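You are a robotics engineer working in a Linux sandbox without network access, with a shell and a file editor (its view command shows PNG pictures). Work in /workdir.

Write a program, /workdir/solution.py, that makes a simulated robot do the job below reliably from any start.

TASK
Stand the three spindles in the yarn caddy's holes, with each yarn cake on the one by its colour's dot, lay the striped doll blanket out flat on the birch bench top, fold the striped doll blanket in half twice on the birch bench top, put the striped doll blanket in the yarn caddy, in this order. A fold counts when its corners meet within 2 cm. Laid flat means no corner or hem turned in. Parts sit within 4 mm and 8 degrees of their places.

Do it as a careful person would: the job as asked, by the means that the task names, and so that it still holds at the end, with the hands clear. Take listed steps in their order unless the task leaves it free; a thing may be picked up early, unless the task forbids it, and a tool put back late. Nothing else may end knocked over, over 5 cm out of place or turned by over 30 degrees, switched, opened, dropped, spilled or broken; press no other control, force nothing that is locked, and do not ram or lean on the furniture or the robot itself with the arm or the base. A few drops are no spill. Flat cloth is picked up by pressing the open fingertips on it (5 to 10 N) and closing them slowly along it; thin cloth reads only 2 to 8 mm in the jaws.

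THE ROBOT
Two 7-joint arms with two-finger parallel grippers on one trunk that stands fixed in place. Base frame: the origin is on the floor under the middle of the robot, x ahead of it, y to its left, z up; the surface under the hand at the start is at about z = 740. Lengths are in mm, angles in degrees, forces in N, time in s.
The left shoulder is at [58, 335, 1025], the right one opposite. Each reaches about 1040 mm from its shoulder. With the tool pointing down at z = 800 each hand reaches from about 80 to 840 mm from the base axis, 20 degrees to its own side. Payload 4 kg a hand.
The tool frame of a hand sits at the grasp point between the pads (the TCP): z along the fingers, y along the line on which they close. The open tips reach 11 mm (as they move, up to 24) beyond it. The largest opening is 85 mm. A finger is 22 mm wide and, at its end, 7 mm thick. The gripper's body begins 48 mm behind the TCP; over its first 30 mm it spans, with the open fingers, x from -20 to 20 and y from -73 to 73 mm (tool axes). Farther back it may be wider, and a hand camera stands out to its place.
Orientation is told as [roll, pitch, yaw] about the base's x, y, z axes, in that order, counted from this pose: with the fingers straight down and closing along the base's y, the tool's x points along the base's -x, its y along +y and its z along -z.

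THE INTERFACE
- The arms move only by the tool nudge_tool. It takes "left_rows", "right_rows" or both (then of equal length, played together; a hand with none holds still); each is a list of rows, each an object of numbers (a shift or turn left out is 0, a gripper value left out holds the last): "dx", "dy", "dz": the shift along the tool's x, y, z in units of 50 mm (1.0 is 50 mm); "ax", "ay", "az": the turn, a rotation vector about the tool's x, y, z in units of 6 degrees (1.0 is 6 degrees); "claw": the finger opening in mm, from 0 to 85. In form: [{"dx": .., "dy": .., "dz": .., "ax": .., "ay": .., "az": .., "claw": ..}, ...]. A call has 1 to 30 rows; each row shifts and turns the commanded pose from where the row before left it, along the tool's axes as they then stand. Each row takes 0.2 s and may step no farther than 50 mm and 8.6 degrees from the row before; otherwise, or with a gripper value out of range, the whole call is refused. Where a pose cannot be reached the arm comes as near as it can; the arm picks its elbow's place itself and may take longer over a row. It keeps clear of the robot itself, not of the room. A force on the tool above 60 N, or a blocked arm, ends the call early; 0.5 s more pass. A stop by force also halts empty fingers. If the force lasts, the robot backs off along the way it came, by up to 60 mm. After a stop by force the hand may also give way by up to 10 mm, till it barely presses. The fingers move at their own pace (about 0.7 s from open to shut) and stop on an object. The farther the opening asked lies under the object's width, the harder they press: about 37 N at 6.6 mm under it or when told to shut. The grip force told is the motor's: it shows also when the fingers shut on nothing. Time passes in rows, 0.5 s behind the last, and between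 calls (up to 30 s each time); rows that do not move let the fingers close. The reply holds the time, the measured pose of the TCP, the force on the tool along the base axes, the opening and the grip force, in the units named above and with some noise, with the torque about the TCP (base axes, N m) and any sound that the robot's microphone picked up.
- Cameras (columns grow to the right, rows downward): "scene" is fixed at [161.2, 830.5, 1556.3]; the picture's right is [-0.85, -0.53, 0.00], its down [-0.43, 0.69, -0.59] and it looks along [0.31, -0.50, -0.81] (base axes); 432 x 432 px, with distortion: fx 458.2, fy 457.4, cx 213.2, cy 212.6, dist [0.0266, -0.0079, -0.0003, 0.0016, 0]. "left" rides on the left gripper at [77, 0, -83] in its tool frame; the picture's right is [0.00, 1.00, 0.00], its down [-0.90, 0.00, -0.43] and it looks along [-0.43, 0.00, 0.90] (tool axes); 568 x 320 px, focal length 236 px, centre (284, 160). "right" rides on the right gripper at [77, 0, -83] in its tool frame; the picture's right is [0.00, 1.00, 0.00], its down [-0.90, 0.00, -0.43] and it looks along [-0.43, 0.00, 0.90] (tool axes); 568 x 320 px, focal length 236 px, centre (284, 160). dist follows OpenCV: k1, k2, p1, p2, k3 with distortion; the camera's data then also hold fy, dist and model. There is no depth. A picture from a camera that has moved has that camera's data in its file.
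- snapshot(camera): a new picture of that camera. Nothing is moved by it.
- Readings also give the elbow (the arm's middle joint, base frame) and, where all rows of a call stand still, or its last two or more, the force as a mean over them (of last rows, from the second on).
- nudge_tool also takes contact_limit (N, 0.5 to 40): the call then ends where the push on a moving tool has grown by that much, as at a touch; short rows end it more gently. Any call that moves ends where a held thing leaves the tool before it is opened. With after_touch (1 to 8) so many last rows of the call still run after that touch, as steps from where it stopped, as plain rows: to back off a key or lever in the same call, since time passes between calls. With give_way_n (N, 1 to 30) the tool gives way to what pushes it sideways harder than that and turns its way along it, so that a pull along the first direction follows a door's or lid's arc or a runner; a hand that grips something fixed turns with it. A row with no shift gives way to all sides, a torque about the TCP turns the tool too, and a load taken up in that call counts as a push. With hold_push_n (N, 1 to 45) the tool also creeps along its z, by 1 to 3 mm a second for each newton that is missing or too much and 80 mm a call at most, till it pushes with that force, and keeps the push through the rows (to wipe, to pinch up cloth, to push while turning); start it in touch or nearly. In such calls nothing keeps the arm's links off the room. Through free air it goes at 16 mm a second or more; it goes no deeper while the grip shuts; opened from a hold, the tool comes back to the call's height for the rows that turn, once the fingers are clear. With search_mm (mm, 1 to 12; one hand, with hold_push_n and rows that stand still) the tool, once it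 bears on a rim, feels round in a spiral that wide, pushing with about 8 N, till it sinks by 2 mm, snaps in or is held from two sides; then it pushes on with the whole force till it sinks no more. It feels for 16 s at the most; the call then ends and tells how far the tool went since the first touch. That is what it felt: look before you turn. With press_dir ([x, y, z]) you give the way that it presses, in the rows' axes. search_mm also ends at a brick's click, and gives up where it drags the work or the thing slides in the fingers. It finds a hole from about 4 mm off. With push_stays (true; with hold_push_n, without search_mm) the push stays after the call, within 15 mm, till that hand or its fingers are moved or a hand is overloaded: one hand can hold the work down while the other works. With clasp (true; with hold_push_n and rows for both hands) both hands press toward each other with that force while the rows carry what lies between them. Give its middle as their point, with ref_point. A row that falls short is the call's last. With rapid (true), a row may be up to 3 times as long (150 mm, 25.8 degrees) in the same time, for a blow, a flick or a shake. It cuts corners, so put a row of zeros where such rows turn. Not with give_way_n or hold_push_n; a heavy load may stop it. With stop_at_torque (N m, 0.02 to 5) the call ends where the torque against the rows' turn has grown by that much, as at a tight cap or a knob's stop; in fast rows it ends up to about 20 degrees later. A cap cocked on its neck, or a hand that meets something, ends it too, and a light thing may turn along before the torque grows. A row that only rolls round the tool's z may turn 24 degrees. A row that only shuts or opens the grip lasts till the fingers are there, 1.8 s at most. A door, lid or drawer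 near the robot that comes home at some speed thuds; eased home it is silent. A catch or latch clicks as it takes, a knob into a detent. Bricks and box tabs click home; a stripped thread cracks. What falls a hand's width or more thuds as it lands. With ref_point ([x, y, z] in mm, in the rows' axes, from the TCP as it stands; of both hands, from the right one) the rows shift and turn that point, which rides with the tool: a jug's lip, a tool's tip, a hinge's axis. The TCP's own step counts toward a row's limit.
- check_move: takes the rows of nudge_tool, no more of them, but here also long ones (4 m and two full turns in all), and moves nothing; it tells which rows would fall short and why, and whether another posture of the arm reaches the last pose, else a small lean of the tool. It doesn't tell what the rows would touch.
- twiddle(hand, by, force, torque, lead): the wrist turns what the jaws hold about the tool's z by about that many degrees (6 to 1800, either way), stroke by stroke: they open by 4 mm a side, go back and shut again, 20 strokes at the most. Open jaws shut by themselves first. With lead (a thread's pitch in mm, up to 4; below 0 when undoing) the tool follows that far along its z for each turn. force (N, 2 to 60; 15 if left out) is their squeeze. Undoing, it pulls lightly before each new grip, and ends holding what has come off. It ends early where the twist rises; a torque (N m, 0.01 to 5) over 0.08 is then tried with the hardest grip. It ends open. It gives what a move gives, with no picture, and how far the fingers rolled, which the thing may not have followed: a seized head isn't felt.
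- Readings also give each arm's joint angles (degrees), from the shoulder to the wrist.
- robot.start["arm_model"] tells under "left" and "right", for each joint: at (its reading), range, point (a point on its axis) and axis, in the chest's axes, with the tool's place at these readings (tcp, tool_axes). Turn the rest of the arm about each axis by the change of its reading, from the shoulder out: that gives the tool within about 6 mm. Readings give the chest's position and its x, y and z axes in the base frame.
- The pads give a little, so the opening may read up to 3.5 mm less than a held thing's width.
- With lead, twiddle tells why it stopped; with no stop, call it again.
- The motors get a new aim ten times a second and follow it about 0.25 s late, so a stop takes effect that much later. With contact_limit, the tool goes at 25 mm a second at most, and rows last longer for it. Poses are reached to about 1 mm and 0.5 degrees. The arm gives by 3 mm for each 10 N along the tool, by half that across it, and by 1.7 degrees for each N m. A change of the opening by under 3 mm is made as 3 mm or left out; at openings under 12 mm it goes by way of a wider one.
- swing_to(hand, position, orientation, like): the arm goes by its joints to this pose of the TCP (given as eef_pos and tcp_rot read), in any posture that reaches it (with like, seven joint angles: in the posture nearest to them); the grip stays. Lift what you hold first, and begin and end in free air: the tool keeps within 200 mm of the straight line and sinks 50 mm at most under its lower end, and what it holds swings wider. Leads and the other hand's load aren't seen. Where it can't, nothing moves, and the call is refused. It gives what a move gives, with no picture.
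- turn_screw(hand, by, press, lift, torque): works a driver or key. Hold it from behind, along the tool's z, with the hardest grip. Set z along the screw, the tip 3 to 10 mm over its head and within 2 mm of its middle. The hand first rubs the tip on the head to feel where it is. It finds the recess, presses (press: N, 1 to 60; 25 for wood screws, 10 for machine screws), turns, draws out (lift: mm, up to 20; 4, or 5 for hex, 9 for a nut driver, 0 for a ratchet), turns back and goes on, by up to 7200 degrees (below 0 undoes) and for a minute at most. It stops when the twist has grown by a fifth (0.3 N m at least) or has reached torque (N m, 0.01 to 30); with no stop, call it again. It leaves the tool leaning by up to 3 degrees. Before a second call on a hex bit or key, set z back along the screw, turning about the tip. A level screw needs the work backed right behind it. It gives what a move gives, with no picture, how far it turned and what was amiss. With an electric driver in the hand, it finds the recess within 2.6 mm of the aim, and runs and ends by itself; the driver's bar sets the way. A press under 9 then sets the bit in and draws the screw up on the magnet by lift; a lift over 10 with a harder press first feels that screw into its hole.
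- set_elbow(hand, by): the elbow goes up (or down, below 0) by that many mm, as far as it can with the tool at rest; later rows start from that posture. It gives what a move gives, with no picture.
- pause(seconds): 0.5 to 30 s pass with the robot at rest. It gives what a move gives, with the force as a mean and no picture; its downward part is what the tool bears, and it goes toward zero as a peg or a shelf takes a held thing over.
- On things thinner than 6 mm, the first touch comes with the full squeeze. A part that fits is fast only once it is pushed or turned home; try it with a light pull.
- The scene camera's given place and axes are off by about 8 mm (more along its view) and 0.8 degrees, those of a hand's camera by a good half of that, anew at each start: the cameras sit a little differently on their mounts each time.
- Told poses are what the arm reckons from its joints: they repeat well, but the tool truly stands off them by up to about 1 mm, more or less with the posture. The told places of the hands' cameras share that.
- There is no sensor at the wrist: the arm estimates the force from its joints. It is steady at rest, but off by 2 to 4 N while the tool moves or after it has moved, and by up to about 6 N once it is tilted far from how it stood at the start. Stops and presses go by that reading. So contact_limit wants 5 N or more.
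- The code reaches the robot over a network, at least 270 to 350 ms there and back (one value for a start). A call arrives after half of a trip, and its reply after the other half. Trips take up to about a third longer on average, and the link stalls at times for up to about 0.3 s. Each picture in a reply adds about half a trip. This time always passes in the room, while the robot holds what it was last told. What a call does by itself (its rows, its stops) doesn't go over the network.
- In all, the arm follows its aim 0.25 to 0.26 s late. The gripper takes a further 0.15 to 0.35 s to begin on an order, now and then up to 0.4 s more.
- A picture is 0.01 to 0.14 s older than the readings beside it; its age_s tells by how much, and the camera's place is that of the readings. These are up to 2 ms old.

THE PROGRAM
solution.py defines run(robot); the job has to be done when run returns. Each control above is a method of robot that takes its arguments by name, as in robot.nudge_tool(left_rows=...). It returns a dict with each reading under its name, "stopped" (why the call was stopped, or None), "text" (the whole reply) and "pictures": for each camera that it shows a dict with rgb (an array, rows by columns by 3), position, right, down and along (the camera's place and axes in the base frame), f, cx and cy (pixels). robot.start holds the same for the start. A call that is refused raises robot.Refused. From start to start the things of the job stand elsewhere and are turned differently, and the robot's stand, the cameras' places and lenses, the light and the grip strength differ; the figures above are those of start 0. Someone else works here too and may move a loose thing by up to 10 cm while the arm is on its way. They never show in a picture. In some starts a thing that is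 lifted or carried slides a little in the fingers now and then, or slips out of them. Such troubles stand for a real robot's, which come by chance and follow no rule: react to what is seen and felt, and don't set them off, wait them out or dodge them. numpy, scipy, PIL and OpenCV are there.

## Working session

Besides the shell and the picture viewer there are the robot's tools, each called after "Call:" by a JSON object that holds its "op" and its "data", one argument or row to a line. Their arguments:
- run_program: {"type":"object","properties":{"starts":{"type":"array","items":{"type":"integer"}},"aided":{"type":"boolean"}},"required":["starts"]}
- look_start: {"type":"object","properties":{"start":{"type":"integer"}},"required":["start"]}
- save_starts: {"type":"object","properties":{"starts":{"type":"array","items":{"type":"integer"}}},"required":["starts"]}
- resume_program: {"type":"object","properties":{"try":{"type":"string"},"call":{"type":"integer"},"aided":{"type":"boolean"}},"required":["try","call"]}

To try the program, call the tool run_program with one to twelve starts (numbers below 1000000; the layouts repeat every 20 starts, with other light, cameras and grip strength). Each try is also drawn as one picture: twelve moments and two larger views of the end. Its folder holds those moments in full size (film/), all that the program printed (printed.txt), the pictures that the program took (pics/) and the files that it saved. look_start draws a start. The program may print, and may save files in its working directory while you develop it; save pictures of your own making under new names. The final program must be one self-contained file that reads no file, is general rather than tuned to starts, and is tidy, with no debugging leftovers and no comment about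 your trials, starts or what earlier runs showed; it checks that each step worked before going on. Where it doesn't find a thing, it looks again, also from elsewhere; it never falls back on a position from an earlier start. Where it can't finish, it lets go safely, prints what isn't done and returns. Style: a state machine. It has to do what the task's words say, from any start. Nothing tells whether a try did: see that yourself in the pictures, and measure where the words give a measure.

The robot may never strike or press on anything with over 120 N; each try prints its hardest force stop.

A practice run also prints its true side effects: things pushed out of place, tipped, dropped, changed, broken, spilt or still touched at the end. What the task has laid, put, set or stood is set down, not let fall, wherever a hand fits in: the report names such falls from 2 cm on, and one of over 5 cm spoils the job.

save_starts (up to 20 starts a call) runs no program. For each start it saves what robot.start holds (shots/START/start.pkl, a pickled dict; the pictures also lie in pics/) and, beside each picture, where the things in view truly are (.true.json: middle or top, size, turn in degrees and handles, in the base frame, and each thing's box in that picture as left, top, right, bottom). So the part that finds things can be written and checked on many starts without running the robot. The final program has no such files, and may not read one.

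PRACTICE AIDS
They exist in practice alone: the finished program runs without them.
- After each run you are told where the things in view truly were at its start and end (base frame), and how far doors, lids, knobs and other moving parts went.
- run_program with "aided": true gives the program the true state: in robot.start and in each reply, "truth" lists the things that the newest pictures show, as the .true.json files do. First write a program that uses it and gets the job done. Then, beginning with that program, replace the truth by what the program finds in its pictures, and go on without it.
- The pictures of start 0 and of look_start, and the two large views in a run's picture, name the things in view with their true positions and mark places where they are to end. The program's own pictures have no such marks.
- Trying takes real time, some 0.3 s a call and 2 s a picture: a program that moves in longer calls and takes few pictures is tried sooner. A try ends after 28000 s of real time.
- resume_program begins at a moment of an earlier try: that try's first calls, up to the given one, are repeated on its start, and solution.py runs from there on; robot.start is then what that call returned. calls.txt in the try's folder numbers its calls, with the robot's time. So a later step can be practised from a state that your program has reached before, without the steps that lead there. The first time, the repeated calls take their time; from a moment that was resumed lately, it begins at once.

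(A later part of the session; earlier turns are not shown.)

```bash
cd /workdir && wc -l src/*.py && cat src/a_core.py
```

```text
  365 src/a_core.py
  270 src/b_view.py
  134 src/c_parts.py
  344 src/d_caddy.py
  156 src/e_cloth.py
  350 src/f_blanket.py
   37 src/g_job.py
   47 src/z_dev.py
 1703 total
"""Set up the yarn caddy, then spread, fold and stow the doll blanket.

Lengths are in mm and angles in degrees, in the robot's base frame.  A pose is
[x, y, z, heading, tilt, roll]: the heading is the side on which the hand's camera
sits, the tilt swings the fingers from straight down toward the heading, and the
roll swings them to the left of it.
"""
import contextlib
import functools
import itertools
import math

import cv2
import numpy as np
from scipy import ndimage
from scipy.optimize import least_squares
from scipy.spatial.transform import Rotation

HANDS = ('left', 'right')
BENCH = 740.0
SHORT = 'out of reach'
UP = np.array([0.0, 0.0, 1.0])
FINGERS_DOWN = np.diag([1.0, -1.0, -1.0])
TOLD_ZERO = np.diag([-1.0, 1.0, -1.0])
WRIST_BEHIND_TCP = 310.0
WALL_MARGIN = 85.0
CAMERA_PLACE = np.array([77.0, 0.0, -83.0])
CAMERA_AXES = np.array([[0.0, 1.0, 0.0], [-0.9026, 0.0, -0.4305], [-0.4305, 0.0, 0.9026]]).T
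# A hand as a set of balls: place in the tool's frame, and radius.
HAND_BALLS = np.array([(0, 0, -260, 46), (0, 0, -210, 46), (0, 0, -160, 46), (50, 0, -142, 36), (-8, 0, -105, 46),
                       (72, 0, -95, 28), (0, 45, -60, 25), (0, -45, -60, 25), (0, 0, -55, 28), (0, 0, 0, 20)], float)


class Setback(Exception):
    """A step has not worked; the job looks again and goes on from what it finds."""


# ---------------------------------------------------------------- geometry

def norm(vector):
    return float(np.linalg.norm(vector))


def unit(vector):
    return np.asarray(vector, float) / norm(vector)


def toward(angle):
    return np.array([math.cos(math.radians(angle)), math.sin(math.radians(angle))])


def bearing(vector):
    return math.degrees(math.atan2(vector[1], vector[0]))


def left_of(vector):
    return np.array([-vector[1], vector[0]])


def wrap(angle):
    return (angle + 180.0) % 360.0 - 180.0


def at(point, z):
    return np.array([point[0], point[1], z], float)


def pose(place, heading, tilt=0.0, roll=0.0):
    return np.array([*place, heading, tilt, roll], float)


def shifted(old, by):
    return old + np.r_[by, 0.0, 0.0, 0.0]


def at_height(old, z):
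    return np.r_[old[:2], z, old[3:]]


def axes_of(tool):
    return Rotation.from_euler('ZXY', [tool[3], tool[5], -tool[4]], degrees=True).as_matrix() @ FINGERS_DOWN


def pose_from(place, axes):
    heading, roll, tilt = Rotation.from_matrix(axes @ FINGERS_DOWN).as_euler('ZXY', degrees=True)
    return pose(place, heading, -tilt, roll)


def holding(offset, place, heading, tilt=0.0, roll=0.0):
    """The pose that brings a point, given in the tool's frame, to a place."""
    turned = pose(place, heading, tilt, roll)
    return shifted(turned, -axes_of(turned) @ offset)


def tip_reach(opening):
    """How far the fingertips stand beyond the TCP."""
    return float(np.interp(opening, [0, 20, 40, 50, 60, 70, 85], [24, 23.7, 22, 20.5, 18.5, 16, 11]))


def gap_to_segment(points, start, end):
    along = end - start
    share = np.clip((points - start) @ along / max(along @ along, 1e-9), 0, 1)
    return np.linalg.norm(points - start - share[..., None] * along, axis=-1)


def hand_clearance(tool, opening, points):
    """The least distance from the hand, taken as a set of boxes, to some points; below zero where it covers one."""
    inner, tip = opening / 2, tip_reach(opening)
    boxes = np.array([(-11, 11, inner, inner + 9, tip - 38, tip),          # pads
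                      (-17, 17, inner, inner + 34, tip - 65, tip - 38),    # knuckles
                      (-20, 20, 0, 68, -85, -42),                          # links
                      (-53, 40, 0, 30, -125, -75),                         # palm
                      (40, 98, 0, 18, -115, -74),                          # camera
                      (-42, 82, 0, 46, -170, -115),
                      (-46, 46, 0, 46, -330, -170)], float)                # wrist
    local = (points - tool[:3]) @ axes_of(tool)
    local[:, 1] = abs(local[:, 1])
    outside = np.maximum(boxes[:, None, 0::2] - local, local - boxes[:, None, 1::2])
    return float((np.linalg.norm(np.maximum(outside, 0), axis=-1) + np.minimum(outside.max(-1), 0)).min())


# ---------------------------------------------------------------- the arms

class Chain:
    """Kinematics of one arm, from the model that the robot tells."""

    def __init__(self, model, chest):
        self.at = np.array(model['at'], float)
        self.low, self.high = np.array(model['range'], float).T
        self.point = np.array(model['point'], float) + chest
        self.axis = np.array([unit(axis) for axis in model['axis']])
        self.cross = [np.cross(np.eye(3), axis) for axis in self.axis]
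        self.tcp = np.array(model['tcp'], float) + chest
        self.tool = np.array(model['tool_axes'], float).T
        self.base = self.point[0, :2]
        self.wall = math.inf

    def forward(self, joints):
        turn, shift = np.eye(3), np.zeros(3)
        points, axes = [], []
        for point, axis, cross, angle in zip(self.point, self.axis, self.cross, np.radians(joints - self.at)):
            points.append(turn @ point + shift)
            axes.append(turn @ axis)
            own = np.eye(3) + math.sin(angle) * cross + (1 - math.cos(angle)) * cross @ cross
            shift = shift + turn @ (point - own @ point)
            turn = turn @ own
        return turn @ self.tcp + shift, turn @ self.tool, np.array(points), np.array(axes)

    def wrist(self, tool):
        """Where the wrist stands, seen from above and from the arm's base."""
        return (tool[:3] - WRIST_BEHIND_TCP * axes_of(tool)[:, 2])[:2] - self.base

    def twist(self, tool):
        """The heading counted from straight outward; the last joint ends near half a turn."""
        return tool[3] - bearing(self.wrist(tool))

    def off_wall(self, tool):
        """What hand and wrist have to spare toward the wall on the left."""
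        return self.wall - WALL_MARGIN - max(tool[1], self.base[1] + self.wrist(tool)[1])

    def solve(self, tool):
        """Joint angles for a pose, with the elbow high and clear of the limits; None if there are none."""
        wanted = axes_of(tool)
        mirror = math.copysign(1, self.base[1])
        joints = np.array([-mirror * bearing(self.wrist(tool)), 25, 0, 95, 0, 60, -mirror * wrap(self.twist(tool))])
        joints = np.clip(joints, self.low + 10, self.high - 10)
        for count in range(40):
            place, now, points, axes = self.forward(joints)
            error = np.r_[(tool[:3] - place) / 300, Rotation.from_matrix(wanted @ now.T).as_rotvec()]
            jacobian = np.vstack([np.cross(axes, place - points).T / 300, axes.T])
            inverse = jacobian.T @ np.linalg.inv(jacobian @ jacobian.T + 1e-3 * np.eye(6))
            step = inverse @ error
            if count < 32:
                wish = 0.6 * (np.maximum(self.low + 15 - joints, 0) - np.maximum(joints - self.high + 15, 0))
                wish[2] -= 0.5 * joints[2]
                step += (np.eye(7) - inverse @ jacobian) @ np.radians(wish)
            step *= min(1, 0.5 / (np.abs(step).max() + 1e-9))
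            joints = np.clip(joints + np.degrees(step), self.low, self.high)
            if np.abs(step).max() < 5e-3 and np.abs(error).max() < 3e-3:
                break
        return joints if np.abs(error).max() < 5e-3 else None

    def ease(self, tool):
        """Degrees to spare at the tightest joint; below zero where the pose is out of reach."""
        joints = self.solve(tool) if self.off_wall(tool) > 0 else None
        if joints is None:
            return -30.0
        spare = np.minimum(joints - self.low, self.high - joints)
        spare[3] = min(spare[3], joints[3] - 15)
        spare[5] = min(spare[5], joints[5] - 5)
        return float(min(spare.min(), 40 - abs(joints[2]) / 2))

    def balls(self, tool):
        """The arm in a pose that it reaches, as a set of balls: place and radius."""
        points = self.forward(self.solve(tool))[2]
        links = np.vstack([np.linspace(points[1], points[3], 9), np.linspace(points[3], points[5], 8)])
        return np.vstack([np.c_[links, np.full(len(links), 52.0)],
                          np.c_[tool[:3] + HAND_BALLS[:, :3] @ axes_of(tool).T, HAND_BALLS[:, 3]]])


class Body:
    """Moves the hands by absolute poses and keeps the newest reading."""

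    def __init__(self, robot):
        self.robot = robot
        self.reading = robot.start
        chest = np.array(robot.start['chest position'], float)
        self.chain = {hand: Chain(robot.start['arm_model'][hand], chest) for hand in HANDS}
        self.aim = {hand: self.unwound(hand, self.measured(hand)) for hand in HANDS}

    def told(self, hand, name):
        return np.array(self.reading[f'{hand}_{name}'], float)

    def opening(self, hand):
        return float(self.told(hand, 'opening'))

    def measured(self, hand):
        axes = Rotation.from_euler('xyz', self.told(hand, 'tcp_rot'), degrees=True).as_matrix() @ TOLD_ZERO
        return pose_from(self.told(hand, 'eef_pos'), axes)

    def unwound(self, hand, tool):
        """The same pose, its heading counted so that the wrist need not pass its end."""
        twist = self.chain[hand].twist(tool)
        return tool + np.array([0, 0, 0, wrap(twist) - twist, 0, 0])

    def follow(self, hand):
        """Take the measured pose as the commanded one."""
        now = self.measured(hand)
        now[3] = self.aim[hand][3] + wrap(now[3] - self.aim[hand][3])
        self.aim[hand] = now

    def move(self, ways, pace=40.0, **options):
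        """Lead hands through lists of poses, each with an opening as its seventh number if that changes.

        Returns why the robot stopped early, or None.
        """
        rows = {hand: [] for hand in ways}
        for stops in zip(*ways.values()):
            legs = {}
            for hand, stop in zip(ways, stops):
                legs[hand] = np.array(stop[:6]) - self.aim[hand]
                legs[hand][3] = wrap(legs[hand][3])
            count = max(1, *(math.ceil(max(norm(leg[:3]) / pace, abs(leg[3:]).sum() / 8.4)) for leg in legs.values()))
            for (hand, leg), stop in zip(legs.items(), stops):
                for _ in range(count):
                    rows[hand].append(row_between(self.aim[hand], self.aim[hand] + leg / count, *stop[6:]))
                    self.aim[hand] = self.aim[hand] + leg / count
        stopped = None
        for first in range(0, len(rows[hand]), 30):
            self.reading = self.robot.nudge_tool(**{f'{hand}_rows': rows[hand][first:first + 30] for hand in ways},
                                                 **options)
            stopped = self.reading['stopped'] or (SHORT if SHORT in self.reading['text'] else None)
            if stopped:
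                for hand in ways:
                    self.follow(hand)
                break
        return stopped

    def can_follow(self, ways):
        """Whether the hands can go through lists of poses together, clear of their joints' ends and of each other."""
        for hand, way in ways.items():
            twists = np.array([self.chain[hand].twist(stop) for stop in way])
            twists = wrap(twists[0]) + np.r_[0, np.cumsum(wrap(np.diff(twists)))]
            if abs(twists).max() > 168 or any(self.chain[hand].ease(stop) < 4 for stop in way):
                return False
        for stops in zip(*ways.values()) if len(ways) > 1 else ():
            one, other = (self.chain[hand].balls(stop) for hand, stop in zip(ways, stops))
            if (np.linalg.norm(one[:, None, :3] - other[:, :3], axis=-1) - one[:, 3:] - other[:, 3]).min() < 15:
                return False
        return True

    def go(self, hand, *stops, **options):
        """Move one hand through free air."""
        self.go_both({hand: stops}, **options)

    def go_both(self, ways, **options):
        stopped = self.move(ways, **options)
        if stopped:
            raise Setback(f'a move ended early: {stopped}')

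    def grip(self, opening, *hands):
        self.move({hand: [np.r_[self.aim[hand], opening]] for hand in hands})

    def route(self, hand, goal, height):
        """A way up to a height, round the arm's base and the wrist's end, and down to the goal."""
        chain, start = self.chain[hand], self.aim[hand]
        twists = chain.twist(start), wrap(chain.twist(goal))
        turn = twists[1] - twists[0]
        if abs(twists[1]) > 172 and abs(turn) > 180:
            turn = wrap(turn)
        ends = [np.array([norm(chain.wrist(tool)), bearing(chain.wrist(tool)), max(tool[2], height), *tool[4:6]])
                for tool in (start, goal)]
        count = max(1, math.ceil(max(norm(goal[:2] - start[:2]) / 80, abs(turn) / 15, abs(goal[4] - start[4]) / 15)))
        way = [at_height(start, height)] if start[2] < height else []
        for share in np.linspace(0, 1, count + 1)[1:]:
            radius, side, z, tilt, roll = ends[0] + share * (ends[1] - ends[0])
            tool = pose([0, 0, z], side + twists[0] + share * turn, tilt, roll)
            tool[:2] = chain.base + radius * toward(side) + WRIST_BEHIND_TCP * axes_of(tool)[:2, 2]
            tool[1] += min(0, chain.off_wall(tool))
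            way.append(tool)
        return way + ([goal[:6]] if goal[2] < height else [])

    def travel(self, hand, goal, height=900.0, opening=None, pace=40.0):
        """Cross the bench at a height; where the arm gets stuck on the way, it goes by its joints instead."""
        way = self.route(hand, goal, height)
        stopped = self.move({hand: way if opening is None else [np.r_[stop, opening] for stop in way]}, pace)
        if stopped == SHORT:
            self.move({hand: [at_height(self.aim[hand], max(self.aim[hand][2], height + 60))]})
            self.swing(hand, at_height(goal, max(goal[2], height + 60)))
            self.go(hand, goal)
        elif stopped:
            raise Setback(f'a move ended early: {stopped}')
        self.raise_elbow(hand)

    def swing(self, hand, goal):
        joints = self.chain[hand].solve(goal)
        if joints is None:
            raise Setback('a pose is out of reach')
        turn = Rotation.from_matrix(axes_of(goal) @ TOLD_ZERO).as_euler('xyz', degrees=True)
        try:
            self.reading = self.robot.swing_to(hand=hand, position=goal[:3].tolist(), orientation=turn.tolist(),
                                               like=joints.tolist())
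        except self.robot.Refused as refusal:
            raise Setback(f'the arm finds no way: {refusal}')
        self.aim[hand] = self.unwound(hand, self.measured(hand) if self.reading['stopped'] else goal)

    def raise_elbow(self, hand, play=60.0):
        """Bring an elbow that has drifted aside back up."""
        joints = self.chain[hand].solve(self.aim[hand])
        if joints is not None:
            rise = self.chain[hand].forward(joints)[2][3, 2] - self.told(hand, 'elbow')[2]
            if rise > play:
                self.reading = self.robot.set_elbow(hand=hand, by=float(rise + 10))

    def parked(self, hand):
        """A pose high in front of the arm's base, out of the other hand's way."""
        return pose(at(self.chain[hand].base + [270, 0], 1080), 0)

    def park(self, hand):
        if norm((self.aim[hand] - self.parked(hand))[:3]) > 20:
            self.travel(hand, self.parked(hand), opening=85)

    def rise(self, hand, by):
        self.move({hand: [shifted(self.aim[hand], by * UP)]})

    def feel_in(self, hand, direction):
        """Press what is held on a rim and feel round till it sinks."""
        press = (direction @ axes_of(self.aim[hand])).tolist()
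        self.reading = self.robot.nudge_tool(**{f'{hand}_rows': [{}] * 5}, hold_push_n=10, search_mm=5, press_dir=press)
        self.follow(hand)

    def settle(self, hand, goal):
        """Take out what the arm has missed of a pose."""
        self.follow(hand)
        self.go(hand, goal)


def row_between(start, end, opening=None):
    axes = axes_of(start)
    shift = axes.T @ (end[:3] - start[:3]) / 50
    turn = Rotation.from_matrix(axes.T @ axes_of(end)).as_rotvec(degrees=True) / 6
    row = dict(zip(('dx', 'dy', 'dz', 'ax', 'ay', 'az'), np.r_[shift, turn].tolist()))
    return row if opening is None else dict(row, claw=float(opening))
```

```bash
cd /workdir && cat src/f_blanket.py
```

```text
# ---------------------------------------------------------------- spreading, folding and stowing the blanket

FAR_HEM = 665.0            # both hands reach the whole blanket when its far hem lies here
BLANKET_SEARCH = ((450, 80), (450, -150), (480, 300), (650, 100), (450, 550))
FOLD_SHIFT = 4.0           # the inner layer needs less cloth round the second crease, so it is laid aside by this
PACKET_WIDTH, PACKET_THICKNESS, PACKET_BITE, NIP_FROM_CORNER = 142.0, 12.0, 46.0, 64.0
SECOND_NIP = 0.5
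HEMS_BEFORE_MIDDLE, STOW_OPENING = 68.0, 40.0
MOST_LEAN = 28.0
CARRY_HEIGHT = 1010.0
GRAZING = (18, 14, 11, 8, 5.5, 3, 0)  # heights at which to try for the top layer alone
# Ways of the fingertips as (distance, height over the ground), the distance counted from where the edge is to end.
LAY_WAY = ((280, 235), (350, 345), (346, 326), (310, 290), (262, 210), (180, 115), (87, 37), (27, 21))
# In the second fold the fingers also trail by an angle, so that the inner layer does not hang in a loop ahead.
FIRST_FOLD_WAY = ((297, 56, 0), (247, 116, 0), (172, 141, 0), (105, 121, 0), (66, 71, 0), (54, 41, 0), (52, 24, 0))
SECOND_FOLD_WAY = ((235, 46, 0), (196, 86, 8), (141, 106, 15), (87, 91, 17), (49, 56, 11), (34, 26, 0))
# Ways of the inner fingertip with the folded blanket, the distance counted inward from its hems.
LIFT_WAY = ((51, 45), (86, 105), (155, 180))
STOW_WAY = ((124, 165), (114, 119), (50, 45), (20, 26), (35, 4))
LEAVE_WAY = ((5, 29), (5, 110))


class Nip:
    """How a hand takes an edge of cloth: one fingertip pins it, a bite inside the edge, and the other sweeps it up.

    The side is 1 where the hand's camera is to the left of the outward direction, else -1.  On thick cloth the
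    hand leans outward, so that the outer fingertip still reaches the ground.
    """

    def __init__(self, hand, edge, outward, side, bite=34.0, thickness=0.0, tilt=0.0, ground=BENCH):
        self.hand, self.edge, self.outward, self.side = hand, np.array(edge, float), unit(outward), side
        self.bite, self.thickness, self.tilt, self.ground = bite, thickness, tilt, ground
        self.heading = bearing(outward) + 90 * side
        self.widest, self.press = (bite + 10, -1) if thickness else (bite + 8, 1)

    def pose(self, inward, height, opening=5.0):
        """The pose with the inner fingertip so far inside the edge, and the outer one so high over the ground."""
        lean = min(math.asin(min(1, self.thickness / (opening + 6.5))), math.radians(MOST_LEAN))
        place = at(self.edge - inward * self.outward, self.ground + height + (opening + 6.5) * math.sin(lean))
        inner_tip = np.array([0, -self.side * opening / 2, tip_reach(opening)])
        return holding(inner_tip, place, self.heading, self.tilt, self.side * math.degrees(lean))

    def ready(self, height):
        return self.pose(self.bite, height, self.widest)

    def carrying(self, tips, heading, trail=0.0):
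        """The pose with the shut fingertips at a place, and swung outward by an angle."""
        return holding(tip_reach(0) * UP, tips, heading, self.tilt, -self.side * trail)

    def along(self, way):
        return [self.pose(inward, height, self.thickness) for inward, height in way]

    def closing(self, height):
        return [np.r_[self.pose(self.bite, self.press + height, opening), opening if opening > 8 else 0]
                for opening in np.r_[np.arange(self.widest - 4, 11, -4), 6]]


class BlanketWork:
    """The states that spread the blanket, fold it twice and lay it in the caddy's tray."""

    def __init__(self, body, eyes, caddy_work):
        self.body, self.eyes, self.caddy_work = body, eyes, caddy_work
        self.shape, self.stowed = CRUMPLED, False
        self.place = np.array(BLANKET_SEARCH[0], float)
        self.stripes = self.corners = None
        self.spreads = self.hem_spreads = self.setbacks = 0
        self.way_down = {}

    def undone(self):
        return [step for step, done in (('lay the blanket out flat', self.shape >= FLAT),
                                        ('fold it in half twice', self.shape == QUARTERED),
                                        ('put it in the caddy', self.stowed)) if not done]

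    def start(self):
        return self.survey

    def look(self, place, distance=500):
        self.body.park('right')
        target = at(place - [distance / 14, 0], BENCH)
        view = self.eyes.look_at('left', target, distance, -bearing(place - self.body.chain['left'].base))
        return Stripes(view, place, BENCH + 6, self.caddy_work.caddy.top_gear())

    def survey(self):
        """Find the blanket, see how it lies and choose what comes next."""
        for place in (self.place, *np.array(BLANKET_SEARCH, float)):
            stripes = self.look(place)
            if stripes.found:
                break
        else:
            raise Setback('the blanket does not show')
        if not stripes.whole or norm(stripes.centre() - place) > 70:
            stripes = self.look(stripes.centre(), 540)
        if not stripes.found:
            raise Setback('the blanket does not show')
        self.stripes, self.place = stripes, stripes.centre()
        log('survey', self.place, stripes.whole, [len(hem) for hem in stripes.hems()]); corners()  #DBG
        caddy = self.caddy_work.caddy
        if caddy.beyond(stripes.points).min() < 0:
            self.stowed = (self.shape == QUARTERED and caddy.in_tray(stripes.points).mean() > 0.995
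                           and stripes.corners(STOWED, TRAY_FLOOR) is not None)
            log('STOWED', self.stowed, caddy.in_tray(stripes.points).mean(), caddy.own(stripes.points).min(0), caddy.own(stripes.points).max(0))  #DBG
            if self.stowed:
                return None
            self.shape = CRUMPLED
            return self.spread
        for shape in range(min(self.shape + 1, QUARTERED), CRUMPLED, -1):
            self.corners = stripes.corners(shape)
            if self.corners is not None:
                log('SHAPE', shape, self.corners.reshape(4, 2).round().astype(int).tolist())  #DBG
                self.shape, self.hem_spreads = shape, 0
                return {FLAT: self.fold_once, HALVED: self.fold_twice, QUARTERED: self.stow}[shape]
        self.shape = CRUMPLED
        return self.spread

    # ---- holding cloth

    def can_carry(self, nips, ways):
        """Whether the hands can take the cloth by these nips and go on along these ways."""
        points = self.caddy_work.obstacles()
        stops = {nip.hand: [nip.ready(100), nip.ready(0), nip.pose(nip.bite, 0), *ways[nip.hand]] for nip in nips}
        if 'left' not in stops:
            stops['left'] = [self.body.parked('left')] * len(stops['right'])
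        return all(hand_clearance(nip.ready(0), nip.widest, points) > 3 for nip in nips) and self.body.can_follow(stops)

    def reach_over(self, nips):
        """Bring hands over their nips.  The one nearer to the robot goes first, since it lies under the other's arm."""
        body, nips = self.body, sorted(nips, key=lambda nip: nip.edge[0] + 60 * (nip.hand == 'right'))
        if nips[0].hand == 'right':
            body.park('left')
        for nip in nips:
            body.travel(nip.hand, nip.ready(100), opening=nip.widest)
            body.raise_elbow(nip.hand, 8 if len(nips) > 1 else 60)
        if self.shape > CRUMPLED and self.stripes.has_moved(self.eyes.look('left')):
            raise Setback('the blanket has been moved')

    def pinch(self, nips, heights=(0,)):
        """Take edges of the cloth, at the first of some heights where the fingers catch it."""
        body = self.body
        self.reach_over(nips)
        body.go_both({nip.hand: [nip.ready(25 + 2 * heights[0])] for nip in nips})
        for height in heights:
            if body.move({nip.hand: [nip.ready(nip.press + height)] for nip in nips}, pace=5,
                         contact_limit=10 if height else 22):
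                for nip in nips:
                    nip.ground += max(0, body.aim[nip.hand][2] - nip.ready(2 + height)[2])
            self.way_down.update({nip.hand: [body.aim[nip.hand]] for nip in nips})
            body.go_both({nip.hand: nip.closing(height) for nip in nips})
            body.grip(0, *(nip.hand for nip in nips))
            log('   pinch', height, [(nip.hand, body.opening(nip.hand)) for nip in nips])  #DBG
            nips = [nip for nip in nips if body.opening(nip.hand) < 2.2]
            if not nips:
                return
            body.grip(nips[0].widest, *(nip.hand for nip in nips))
        raise Setback('the fingers have missed the cloth')

    def release(self, opening, aside):
        """Open the hands, shift them aside while they do, and lift them."""
        body, hands = self.body, list(self.way_down)
        self.way_down = {}
        body.move({hand: [np.r_[shifted(body.aim[hand], at(aside * share, 0)), opening * share]
                          for share in (0.25, 0.5, 0.75, 1, 1, 1)] for hand in hands})
        body.move({hand: [shifted(body.aim[hand], 80 * UP)] for hand in hands})

    def let_go(self):
        """Put down what the hands still hold, and take them away, the farther one first."""
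        body = self.body
        self.setbacks += 1
        if self.way_down:
            if body.move(self.way_down, pace=25):
                body.move({hand: [at_height(body.aim[hand], BENCH + 60)] for hand in self.way_down}, contact_limit=8)
            self.release(50, np.zeros(2))
        for hand in sorted(HANDS, key=lambda hand: -body.aim[hand][0]):
            with contextlib.suppress(Setback):
                body.park(hand)
        return self.survey

    # ---- spreading

    def lane(self):
        """How far to the left the flat blanket keeps best clear of the other things."""
        points = np.vstack([self.stripes.clutter(), self.caddy_work.caddy.solid()[:, :2]])
        beside = points[abs(points[:, 0] - FAR_HEM + BLANKET_LENGTH / 2) < BLANKET_LENGTH / 2 + 45, 1]
        lanes = np.arange(-80, 181, 5.0)
        room = np.min(abs(beside - lanes[:, None]) - BLANKET_WIDTH / 2, axis=1, initial=45)
        lane = lanes[np.argmax(room - 0.1 * abs(lanes - 60))]
        log('   lane', lane, room.max())  #DBG
        return lane

    def hem_holds(self):
        """Ways to take a hem, or else some stripe, with both hands: the nips, their span, and whether it turns over."""
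        floor_at = self.caddy_work.caddy.floor_at
        for hem in itertools.chain(self.stripes.hems(), self.stripes.bands()):
            inset = int(np.clip((len(hem) - 140) / 2, 20, 37))
            order = HANDS if hem[0, 1] > hem[-1, 1] else HANDS[::-1]
            for sides, hands in itertools.product(((-1, 1), (1, 1), (-1, -1), (1, -1)), (order, order[::-1])):
                nips = [Nip(hand, hem[index], -left_of(hem[index + 16] - hem[index - 16]), side, tilt=lean * side,
                            ground=floor_at(hem[index]))
                        for hand, index, side, lean in zip(hands, (inset, len(hem) - 1 - inset), sides, (6, -6))]
                yield nips, len(hem) - 1 - 2 * inset, hands[0] == 'left'

    def tip_holds(self):
        """Ways to take the blanket by one tip and turn it over, to bring a hidden hem to light."""
        for tip, outward in self.stripes.tips(self.place + 25 * toward(137 * self.spreads)):
            for hand, side in itertools.product(HANDS, (1, -1)):
                yield [Nip(hand, tip, outward, side, ground=self.caddy_work.caddy.floor_at(tip))], 0, True

    @staticmethod
    def ways_to_spread(nips, span, over, end, course):
        """The hands' ways up from their nips, together round to a course, and along it to where the edge is to end."""
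        middles = [at(end - back * toward(course), BENCH + height * (1 if span else 1.1)) for back, height in LAY_WAY]
        starts = [nip.pose(nip.bite, 90)[:3] for nip in nips]
        middle, ways = np.mean(starts, 0), {}
        for nip, start in zip(nips, starts):
            spoke, aside = start - middle, course + (90 if nip.hand == 'left' else -90)
            heading = course + 180 * over + 90 * nip.side
            swing = wrap(aside - bearing(spoke)) if span else 0
            turn = swing + wrap(heading - nip.heading - swing)
            ways[nip.hand] = []
            for share in (0, 0.25, 0.5, 0.75):
                out = (norm(spoke) + share * (span / 2 - norm(spoke))) * toward(bearing(spoke) + share * swing)
                ways[nip.hand].append(pose(middle + share * (middles[0] - middle) + at(out, 0),
                                           nip.heading + share * turn, nip.tilt))
            ways[nip.hand] += [nip.carrying(place + at(span / 2 * toward(aside), 0), heading) for place in middles]
        return ways

    def plans_to_spread(self):
        """By a hem the blanket is drawn away from the robot; by a tip to the left, which lays its hems within reach."""
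        lane = self.lane()
        for nips, span, over in itertools.chain(self.hem_holds() if self.hem_spreads < 5 else (), self.tip_holds()):
            end, course = (np.array([FAR_HEM, lane]), 0) if span else (np.array([440, lane + 160]), 90)
            ways = self.ways_to_spread(nips, span, over, end, course)
            if self.can_carry(nips, ways):
                yield nips, span, ways, end, course

    def spread(self):
        """Lift the blanket till it hangs free and draw it out over the bench; after setbacks, by another hold."""
        self.shape = CRUMPLED
        plan = next(itertools.islice(self.plans_to_spread(), self.setbacks // 2 % 4, None), None)
        if plan is None:
            raise Setback('the blanket is out of reach')
        nips, span, ways, end, course = plan
        log('   hold', [(nip.hand, nip.edge, round(nip.heading)) for nip in nips], span)  #DBG
        layered = self.spreads > 0 and self.stripes.cloth.sum() < 0.7 * BLANKET_LENGTH * BLANKET_WIDTH
        self.spreads += 1
        self.hem_spreads = self.hem_spreads + 1 if span else 0
        self.pinch(nips, GRAZING if layered else (0,))
        self.way_down = {hand: way[-4:] for hand, way in ways.items()}
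        self.body.go_both({hand: way[:-6] for hand, way in ways.items()}, pace=25)
        self.body.go_both({hand: way[-6:] for hand, way in ways.items()}, pace=25)
        self.release(56, 30 * toward(course))
        self.place, self.setbacks = end - BLANKET_LENGTH / 2 * toward(course), 0
        return self.survey

    # ---- folding

    def fold(self, nips, ends, way, flick):
        """Carry edges over to where they are to end.  Returns False where that is out of reach."""
        for share in (1, 0.5, 0):
            ways = {nip.hand: [nip.carrying(at(end + back * unit(nip.edge - end), BENCH + height), nip.heading, share * trail)
                               for back, height, trail in way] for nip, end in zip(nips, ends)}
            if self.can_carry(nips, ways):
                break
        else:
            return False
        log('   trail', share)  #DBG
        self.pinch(nips)
        self.way_down = {nip.hand: [ways[nip.hand][2], ways[nip.hand][0], nip.pose(27, 21)] for nip in nips}
        self.body.go_both(ways, pace=25)
        self.release(60, flick * unit(ends[0] - nips[0].edge))
        return True

    def fold_once(self):
        """Lay the far hem on the near one."""
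        near, far = (pair[np.argsort(-pair[:, 1])] for pair in self.corners[np.argsort(self.corners[..., 0].sum(1))])
        leftward = unit(far[0] - far[1])
        insets = np.array([-14 * leftward, 14 * leftward])
        nips = [Nip(hand, edge, -left_of(leftward), 1) for hand, edge in zip(HANDS, far + insets)]
        if leftward[1] < 0.8 or not self.fold(nips, near + insets - FOLD_SHIFT * leftward, FIRST_FOLD_WAY, 25):
            return self.spread
        self.place = (3 * near + far).mean(0) / 4
        return self.survey

    def fold_twice(self):
        """Seen from the hems, lay the left half on the right one."""
        inward = unit(self.corners[1].sum(0) - self.corners[0].sum(0))
        right, left = np.argsort(self.corners.sum(0) @ left_of(inward))
        leftward = unit(self.corners[1, left] - self.corners[1, right])
        nip = Nip('left', [1 - SECOND_NIP, SECOND_NIP] @ self.corners[:, left] - FOLD_SHIFT / 2 * leftward, leftward, -1)
        end = nip.edge - (BLANKET_WIDTH - FOLD_SHIFT / 2) * leftward + inward
        if not self.fold([nip], [end], SECOND_FOLD_WAY, 0):
            return self.spread
        self.place = nip.edge - 0.75 * BLANKET_WIDTH * leftward
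        return self.survey

    # ---- stowing

    @staticmethod
    def packet_nip(corner, inward, side, tilt, ground):
        """The nip on the hems of the folded blanket, given the corner where they all meet."""
        edge = corner + NIP_FROM_CORNER * left_of(inward)
        return Nip('left', edge, -inward, side, PACKET_BITE, PACKET_THICKNESS, tilt, ground)

    def ways_to_stow(self, take):
        """Nips at which the blanket can be set down in the tray, each with its worth."""
        chain, caddy, points = self.body.chain['left'], self.caddy_work.caddy, self.caddy_work.obstacles()
        lift = take.along(LIFT_WAY)
        if not self.can_carry([take], {'left': lift}):
            return
        worth = min(chain.ease(take.pose(take.bite, 0)), 14) - abs(take.tilt) / 2
        for quarter, aside in itertools.product(range(4), (0, -25, 25)):
            inward = toward(caddy.angle + 90 * quarter)
            corner = caddy.point(0, TRAY_MIDDLE) - HEMS_BEFORE_MIDDLE * inward + (aside - PACKET_WIDTH / 2) * left_of(inward)
            put = self.packet_nip(corner, inward, take.side, take.tilt, TRAY_FLOOR)
            way = put.along(STOW_WAY)
            room = hand_clearance(way[-1], STOW_OPENING, points)
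            ease = min(map(chain.ease, (at_height(way[0], CARRY_HEIGHT), *way[::2]))) if room > 2 else 0
            if ease > 4:
                turn = abs(wrap(chain.twist(way[0])) - wrap(chain.twist(lift[-1])))
                yield worth + min(ease, 18) + min(room, 10) - turn / 20 - abs(aside) / 5, put

    def stow(self):
        """Take the folded blanket by its hems and lay it in the tray."""
        body = self.body
        self.caddy_work.locate()
        inward = unit(self.corners[1].sum(0) - self.corners[0].sum(0))
        corner = min(self.corners[0], key=lambda corner: corner @ left_of(inward))
        takes = [self.packet_nip(corner, inward, side, -side * tilt, BENCH) for side in (1, -1) for tilt in (0, 6, 11)]
        plans = [(worth, take, put) for take in takes for worth, put in self.ways_to_stow(take)]
        if not plans:
            return self.spread
        worth, take, put = max(plans, key=lambda plan: plan[0])
        log('   stow plan %.0f' % worth, take.side, take.tilt, round(wrap(bearing(-put.outward) - self.caddy_work.caddy.angle)), self.caddy_work.caddy.own(put.edge))  #DBG
        self.pinch([take])
        corners('pinched')  #DBG
        self.way_down = {'left': take.along(STOW_WAY)}
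        body.go('left', *take.along(LIFT_WAY), pace=25)
        way = put.along(STOW_WAY)
        body.travel('left', way[0], CARRY_HEIGHT, pace=25)
        self.eyes.look('left'); corners('carried')  #DBG
        if body.opening('left') < PACKET_THICKNESS - 4:
            raise Setback('the blanket has slipped')
        self.way_down = {'left': way[1:]}
        self.place = self.caddy_work.caddy.point(0, TRAY_MIDDLE)
        body.go('left', *way[1:], pace=25)
        self.way_down = {}
        body.grip(STOW_OPENING, 'left')
        body.go('left', *[np.r_[stop, 50] for stop in put.along(LEAVE_WAY)], pace=25)
        return self.survey
```

```bash
cd /workdir && cat src/e_cloth.py src/g_job.py src/z_dev.py
```

```text
# ---------------------------------------------------------------- the blanket in pictures

BLANKET_LENGTH, BLANKET_WIDTH, STRIPE = 337.0, 275.0, 37.5
CRUMPLED, FLAT, HALVED, QUARTERED, STOWED = range(5)
# For each shape: the height of its rim, its least and greatest size across and along the stripes, its blue
# stripes, and how much of a corner may be rounded off.
SHAPES = {FLAT: (3.0, (328, 346), (267, 284), 2, 7.0),
          HALVED: (9.0, (159, 176), (268, 289), 1, 9.5),
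          QUARTERED: (16.0, (159, 175), (125, 150.5), 1, 10.0),
          STOWED: (16.0, (150, 186), (120, 160), 1, 25.0)}


def grown(mask, cells):
    return cv2.distanceTransform((~mask).astype(np.uint8), cv2.DIST_L2, 5) <= cells


def blobs(mask, least):
    """The connected parts of a mask that have some least number of cells, largest first."""
    _, labels, stats, _ = cv2.connectedComponentsWithStats(mask.astype(np.uint8))
    sizes = stats[1:, cv2.CC_STAT_AREA]
    return [labels == index + 1 for index in np.argsort(-sizes) if sizes[index] >= least]


class Stripes:
    """The blanket as a view shows it on a level: its pink and blue stripes, and the cloth that they span.

    Colours within the outline of some other thing, given as points on it, are left out.
    """

    def __init__(self, view, middle, level, other):
        self.view, self.middle, self.level, self.other = view, middle, level, other
        self.plan = plan = Plan(view, middle, level, 380)
        red, green, blue = np.moveaxis(cv2.GaussianBlur(plan.log, (0, 0), 1), -1, 0)
        allowed = plan.seen.astype(np.uint8)
        outline = view.on_level(view.pixels(other), level)[:, :2] - plan.points[0, 0]
        cv2.fillConvexPoly(allowed, cv2.convexHull(outline[:, ::-1].astype(np.int32)), 0)
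        glare = cv2.dilate(plan.rgb, np.ones((5, 5)))
        rosy = red - 2 * green + blue > np.interp(glare[..., 0], [235, 253], [0.42, 0.12])
        bluish = blue - red > np.interp(glare[..., 2], [235, 253], [0.42, 0.2])
        pink, blue = (sum(blobs(mask & (allowed > 0), 120), np.zeros_like(rosy))
                      for mask in (ndimage.binary_closing(rosy & (red > blue - 0.15), iterations=2), bluish & ~rosy))
        parts = blobs(~grown(~grown(pink | blue, 32), 30), 4000)
        self.cloth = next((part for part in parts if (part & pink).sum() > 800), np.zeros_like(pink))
        self.pink, self.blue = pink & self.cloth, blue & self.cloth
        self.found = bool(self.cloth.any())
        self.whole = self.found and bool(plan.seen[grown(self.cloth, 6)].all())
        self.points = plan.points[self.pink | self.blue]

    def centre(self):
        return (self.points.min(0) + self.points.max(0)) / 2

    def covers(self, mask, points):
        return self.plan.read(mask.astype(np.uint8), points) > 0.5

    def has_moved(self, view):
        """Whether a newer view shows the stripes elsewhere, as far as both views see the same ground."""
        now = Stripes(view, self.middle, self.level, self.other)
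        both = self.plan.seen & now.plan.seen
        old, new = ((stripes.pink | stripes.blue) & both for stripes in (self, now))
        strays = (old & ~grown(new, 14)).sum() + (new & ~grown(old, 14)).sum()
        log('   moved?', old.sum(), new.sum(), strays)  #DBG
        return strays > 400 + 0.3 * old.sum()

    def corners(self, shape, ground=BENCH):
        """The corners [end][side], if the blanket lies in this shape.  A folded one has its hems at end 0."""
        height, across_range, along_range, blue_stripes, rounding = SHAPES[shape]
        seen = Stripes(self.view, self.middle, ground + height, self.other)
        stripes = blobs(seen.blue, 1500)
        if not seen.whole or len(stripes) != blue_stripes:
            return None
        along = np.linalg.eigh(np.cov(seen.plan.points[stripes[0]].T))[1][:, 1]
        axes = np.array([left_of(along), along])
        across = seen.points @ axes[0]
        if np.median(seen.plan.points[stripes[0]] @ axes[0]) < (across.min() + across.max()) / 2:
            axes[0] *= -1
        own = seen.points @ axes.T
        corners, cut = np.zeros((2, 2, 2)), []
        for end, side in itertools.product((0, 1), repeat=2):
            outward = own * [2 * end - 1, 2 * side - 1]
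            near = outward[np.linalg.norm(outward - outward[outward.sum(1).argmax()], axis=1) < 42]
            corner = np.percentile(near, 99, axis=0)
            cut.append(np.linalg.norm(near - corner, axis=1).min())
            corners[end, side] = corner * [2 * end - 1, 2 * side - 1] @ axes
        acrosses = np.r_[np.linalg.norm(corners[0] - corners[1], axis=1), np.ptp(own[:, 0])]
        alongs = np.r_[np.linalg.norm(corners[:, 0] - corners[:, 1], axis=1), np.ptp(own[:, 1])]
        filled = min(stripe.sum() for stripe in stripes) / (STRIPE * alongs[-1])
        turned_back = (seen.pink & grown(seen.blue, 22)).sum()
        log('   shape', shape, 'across', acrosses, 'along', alongs, 'cut', np.array(cut), 'filled %.2f' % filled, 'back', turned_back)  #DBG
        self.rough = corners  #DBG
        fits = all(low <= size <= high for sizes, (low, high) in ((acrosses, across_range), (alongs, along_range))
                   for size in sizes)
        return corners if fits and max(cut) < rounding and filled > 0.7 and turned_back < 100 else None

    def hems(self):
        """Stretches of pink hem with bare ground beside them, best first; the cloth lies to their left."""
        stretches = []
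        for stripe in blobs(self.pink, 1200):
            cells = cv2.findContours(stripe.astype(np.uint8), cv2.RETR_EXTERNAL, cv2.CHAIN_APPROX_NONE)[0][0][:, 0]
            line = ndimage.gaussian_filter1d(self.plan.points[cells[:, 1], cells[:, 0]], 3, axis=0, mode='wrap')
            way = np.r_[0, np.cumsum(np.linalg.norm(np.diff(line, axis=0), axis=1))]
            line = np.stack([np.interp(np.arange(way[-1]), way, axis) for axis in line.T], 1)
            ahead, behind = (np.arctan2(*(sign * (np.roll(line, -sign * 14, 0) - line)).T[::-1]) for sign in (1, -1))
            bend = wrap(np.degrees(ahead - behind))
            sharp = (bend > 52) & (bend == ndimage.maximum_filter1d(bend, 21, mode='wrap'))
            inward = np.c_[-np.sin(ahead) - np.sin(behind), np.cos(ahead) + np.cos(behind)] / 2
            free = ndimage.median_filter(~self.covers(self.cloth, line - 14 * inward), 15, mode='wrap') & ~sharp
            hemlike = self.covers(self.pink, line + 23 * inward) & ~self.covers(self.pink, line + 58 * inward)
            order = np.roll(np.arange(len(line)), -free.argmin())
            for run, in ndimage.find_objects(ndimage.label(free[order])[0]):
                good = np.flatnonzero(hemlike[order[run]])
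                if len(good) > 120 and np.ptp(good) > 175:
                    picked = order[run][good[0]:good[-1]]
                    open_behind = self.covers(self.blue, (line + 2.5 * STRIPE * inward)[picked]).mean()
                    stretches.append((len(picked) * (1 + open_behind), line[picked]))
        return [line for _, line in sorted(stretches, key=lambda stretch: -stretch[0])]

    def bands(self):
        """Straight stretches of any stripe, best first, each told like a hem by a line along one of its sides."""
        steps, stretches = np.arange(-240, 241, 3.0), []
        for mask, worth in ((self.pink, 1.0), (self.blue, 0.8)):
            depth = np.minimum(cv2.distanceTransform(mask.astype(np.uint8), cv2.DIST_L2, 5), 15)
            for angle in range(0, 180, 4):
                grid = self.centre() + steps[:, None, None] * toward(angle) + steps[:, None] * toward(angle + 90)
                inside = self.plan.read(depth, grid)
                total = np.cumsum(inside, 0)
                runs = total - np.maximum.accumulate(total * (inside < 8), 0)
                last, row = np.unravel_index(runs.argmax(), runs.shape)
                first = np.flatnonzero(runs[:last + 1, row] == 0).max(initial=0)
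                stretches.append((worth * runs.max(), grid[first, row], grid[last, row]))
        taken = []
        for _, start, end in sorted(stretches, key=lambda stretch: -stretch[0]):
            if norm(end - start) > 155 and all(gap_to_segment((start + end) / 2, *ends) > 25 for ends in taken):
                taken.append((start, end))
                line = start + np.arange(-8, norm(end - start) + 10)[:, None] * unit(end - start)
                side = STRIPE * left_of(unit(end - start))
                left, right = (self.covers(self.cloth, line + way * side).sum()
                               + 2 * self.covers(self.blue, line + 2 * way * side).sum() for way in (1, -1))
                yield line - side / 2 if left > right else line[::-1] + side / 2

    def tips(self, middle):
        """The pink places that stand out farthest from a point, each with the direction in which it points."""
        pink, cloth = self.plan.points[self.pink], self.plan.points[self.cloth]
        while len(pink):
            tip = pink[np.linalg.norm(pink - middle, axis=1).argmax()]
            yield tip, tip - cloth[np.linalg.norm(cloth - tip, axis=1) < 60].mean(0)
            pink = pink[np.linalg.norm(pink - tip, axis=1) > 70]

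    def clutter(self):
        """Points where something lies on the bench, told by its having a warmer hue than the wood."""
        plan = Plan(self.view, self.middle, BENCH, 520, 4)
        warmth = cv2.blur(plan.log[..., 0] - plan.log[..., 2], (3, 3))
        plain = plan.seen & (plan.rgb.max(-1) < 245) & ~self.covers(grown(self.cloth, 8), plan.points)
        odd = plain & (warmth > np.median(warmth[plain]) + 0.3)
        return plan.points[sum(blobs(odd, 60), np.zeros_like(odd))]


# ---------------------------------------------------------------- the job

MOST_STATES = 120


def carry_out(work):
    """The state machine: each state returns the next, or None once the work is done.  Returns whether it is."""
    state = work.start
    for _ in range(MOST_STATES):
        log('STATE', getattr(state, 'func', state).__name__)  #DBG
        try:
            state = state()
        except Setback as setback:
            log('SETBACK', setback)  #DBG
            print(f'Setback: {setback}')
            state = work.let_go
        if state is None:
            return True
    with contextlib.suppress(Setback):
        work.let_go()
    return False


def run(robot):
    body = Body(robot)
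    eyes = Eyes(body)
    caddy_work = CaddyWork(body, eyes)
    blanket_work = BlanketWork(body, eyes, caddy_work)
    # The caddy comes once more at the end, to see that its parts are still in place.
    for work in (caddy_work, blanket_work, caddy_work):
        if not carry_out(work):
            break
    for hand in HANDS:
        with contextlib.suppress(Setback):
            body.park(hand)
    undone = caddy_work.undone() + blanket_work.undone()
    print(f'Not done: {"; ".join(undone)}.' if undone else 'The job is done.')


# ======== development only
import time as _time, pickle as _pickle, builtins as _b
np.set_printoptions(precision=1, suppress=True, linewidth=220)
ELBOW = False
_LOG = open('log.txt', 'w')
def log(*a):
    _b.print(*a, file=_LOG, flush=True)
class _Proxy:
    def __init__(s, r):
        s._r = r; s.Refused = r.Refused; s.start = dict(r.start); s.n = 0; s.t0 = _time.time(); s.last = r.start; s.truth = r.start.get('truth'); s.shots = []
        if 'left_eef_pos' not in s.start: s.start.update(r.pause(seconds=0.5)); s.last = s.start
        s.start.setdefault('arm_model', _ARM); s.start.setdefault('chest position', [0, 0, 1024.7])
    def __getattr__(s, name):
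        def call(**kw):
            t = _time.time()
            try: out = getattr(s._r, name)(**kw)
            except s._r.Refused as e:
                log('   !! refused', name, str(e)[:200]); raise
            s.n += 1
            if 'truth' in out: s.truth = out['truth']
            if 'left_eef_pos' in out:
                s.last = out
                hs = [h for h in HANDS if h + '_rows' in kw or kw.get('hand') == h] or ['left']
                for h in hs:
                    ax = Rotation.from_euler('xyz', out[h + '_tcp_rot'], degrees=True).as_matrix() @ TOLD_ZERO
                    log('   #%d %s %s' % (s.n, name[:5], h[0]), pose_from(out[h + '_eef_pos'], ax), 'F', np.array(out[h + '_force']), 'o', out[h + '_opening'], round(out[h + '_finger_force']),
                        'q', np.round(out[h + '_joint angles']).astype(int), *(['E', np.round(out[h + '_elbow']).astype(int)] if ELBOW else []), 't%.0f/%.0f' % (out['t'], _time.time() - s.t0), (out['stopped'] or '')[:150], 'SHORT ' + ' '.join(l[:260] for l in out['text'].split('\n') if 'out of reach' in l) if 'out of reach' in out['text'] else '',
                        *[l[:200] for l in out['text'].split('\n') if 'sound' in l.lower() or 'heard' in l.lower()])
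            elif name == 'snapshot':
                log('   #%d snap %s' % (s.n, kw['camera']))
                c = kw['camera']
                s.shots.append(dict(n=s.n, camera=c, truth=out.get('truth'), **{k: s.last.get(c + '_' + k) for k in ('eef_pos', 'tcp_rot', 'opening')}))
                _pickle.dump(s.shots, open('shots.pkl', 'wb'))
            return out
        return call
_run = run
def run(robot):
    global PX
    PX = _Proxy(robot)
    try: _run(PX)
    except Exception:
        import traceback; log(traceback.format_exc()); _b.print(traceback.format_exc()[-600:])
def truth(name):
    return [t if 'blanket' in name else (t['centre'], t['yaw'], t['tilt']) for t in (PX.truth or []) if t['name'] == name and 'centre' in t]
_ARM = {'left': {'at': [-17.81, 12.12, 21.39, 85.73, -4.41, 82.93, -140.68], 'range': [[-175.0, 175.0], [-126.0, 126.0], [-175.0, 175.0], [2.0, 145.0], [-175.0, 175.0], [-117.0, 117.0], [-175.0, 175.0]], 'point': [[60.0, 330.0, -128.4], [58.4, 335.1, 0.0], [98.5, 354.7, 205.7], [144.5, 363.3, 410.9], [308.6, 489.3, 384.9], [390.0, 555.8, 372.0], [390.2, 555.8, 204.5]], 'axis': [[0.0, 0.0, -1.0], [-0.3058, 0.9521, 0.0], [0.1999, 0.0642, 0.9777], [-0.6243, 0.7774, 0.0766], [0.7679, 0.6287, -0.1223], [-0.6335, 0.7738, 0.0003], [0.0004, 0.0007, -1.0]], 'slides': [False, False, False, False, False, False, False], 'tcp': [390.3, 555.9, 62.5], 'tool_axes': [[-1.0, 0.0003, -0.0004], [0.0003, 1.0, 0.0007], [0.0004, 0.0007, -1.0]]}, 'right': {'at': [53.64, 29.46, 1.87, 76.62, -0.92, 74.01, 128.25], 'range': [[-175.0, 175.0], [-126.0, 126.0], [-175.0, 175.0], [2.0, 145.0], [-175.0, 175.0], [-117.0, 117.0], [-175.0, 175.0]], 'point': [[60.0, -330.0, -128.4], [64.3, -333.2, 0.0], [130.8, -253.7, 183.2], [187.1, -166.4, 366.3], [306.1, -5.2, 308.5], [369.0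, 74.8, 279.2], [368.8, 74.7, 111.7]], 'axis': [[0.0, 0.0, 1.0], [-0.8053, 0.5928, 0.0], [-0.2915, -0.396, -0.8707], [-0.788, 0.6154, -0.0161], [-0.595, -0.7546, 0.2767], [-0.7854, 0.619, -0.0007], [0.0002, 0.0014, 1.0]], 'slides': [False, False, False, False, False, False, False], 'tcp': [368.8, 74.5, -30.3], 'tool_axes': [[-1.0, -0.0002, 0.0002], [-0.0002, 1.0, -0.0014], [-0.0002, -0.0014, -1.0]]}}
```

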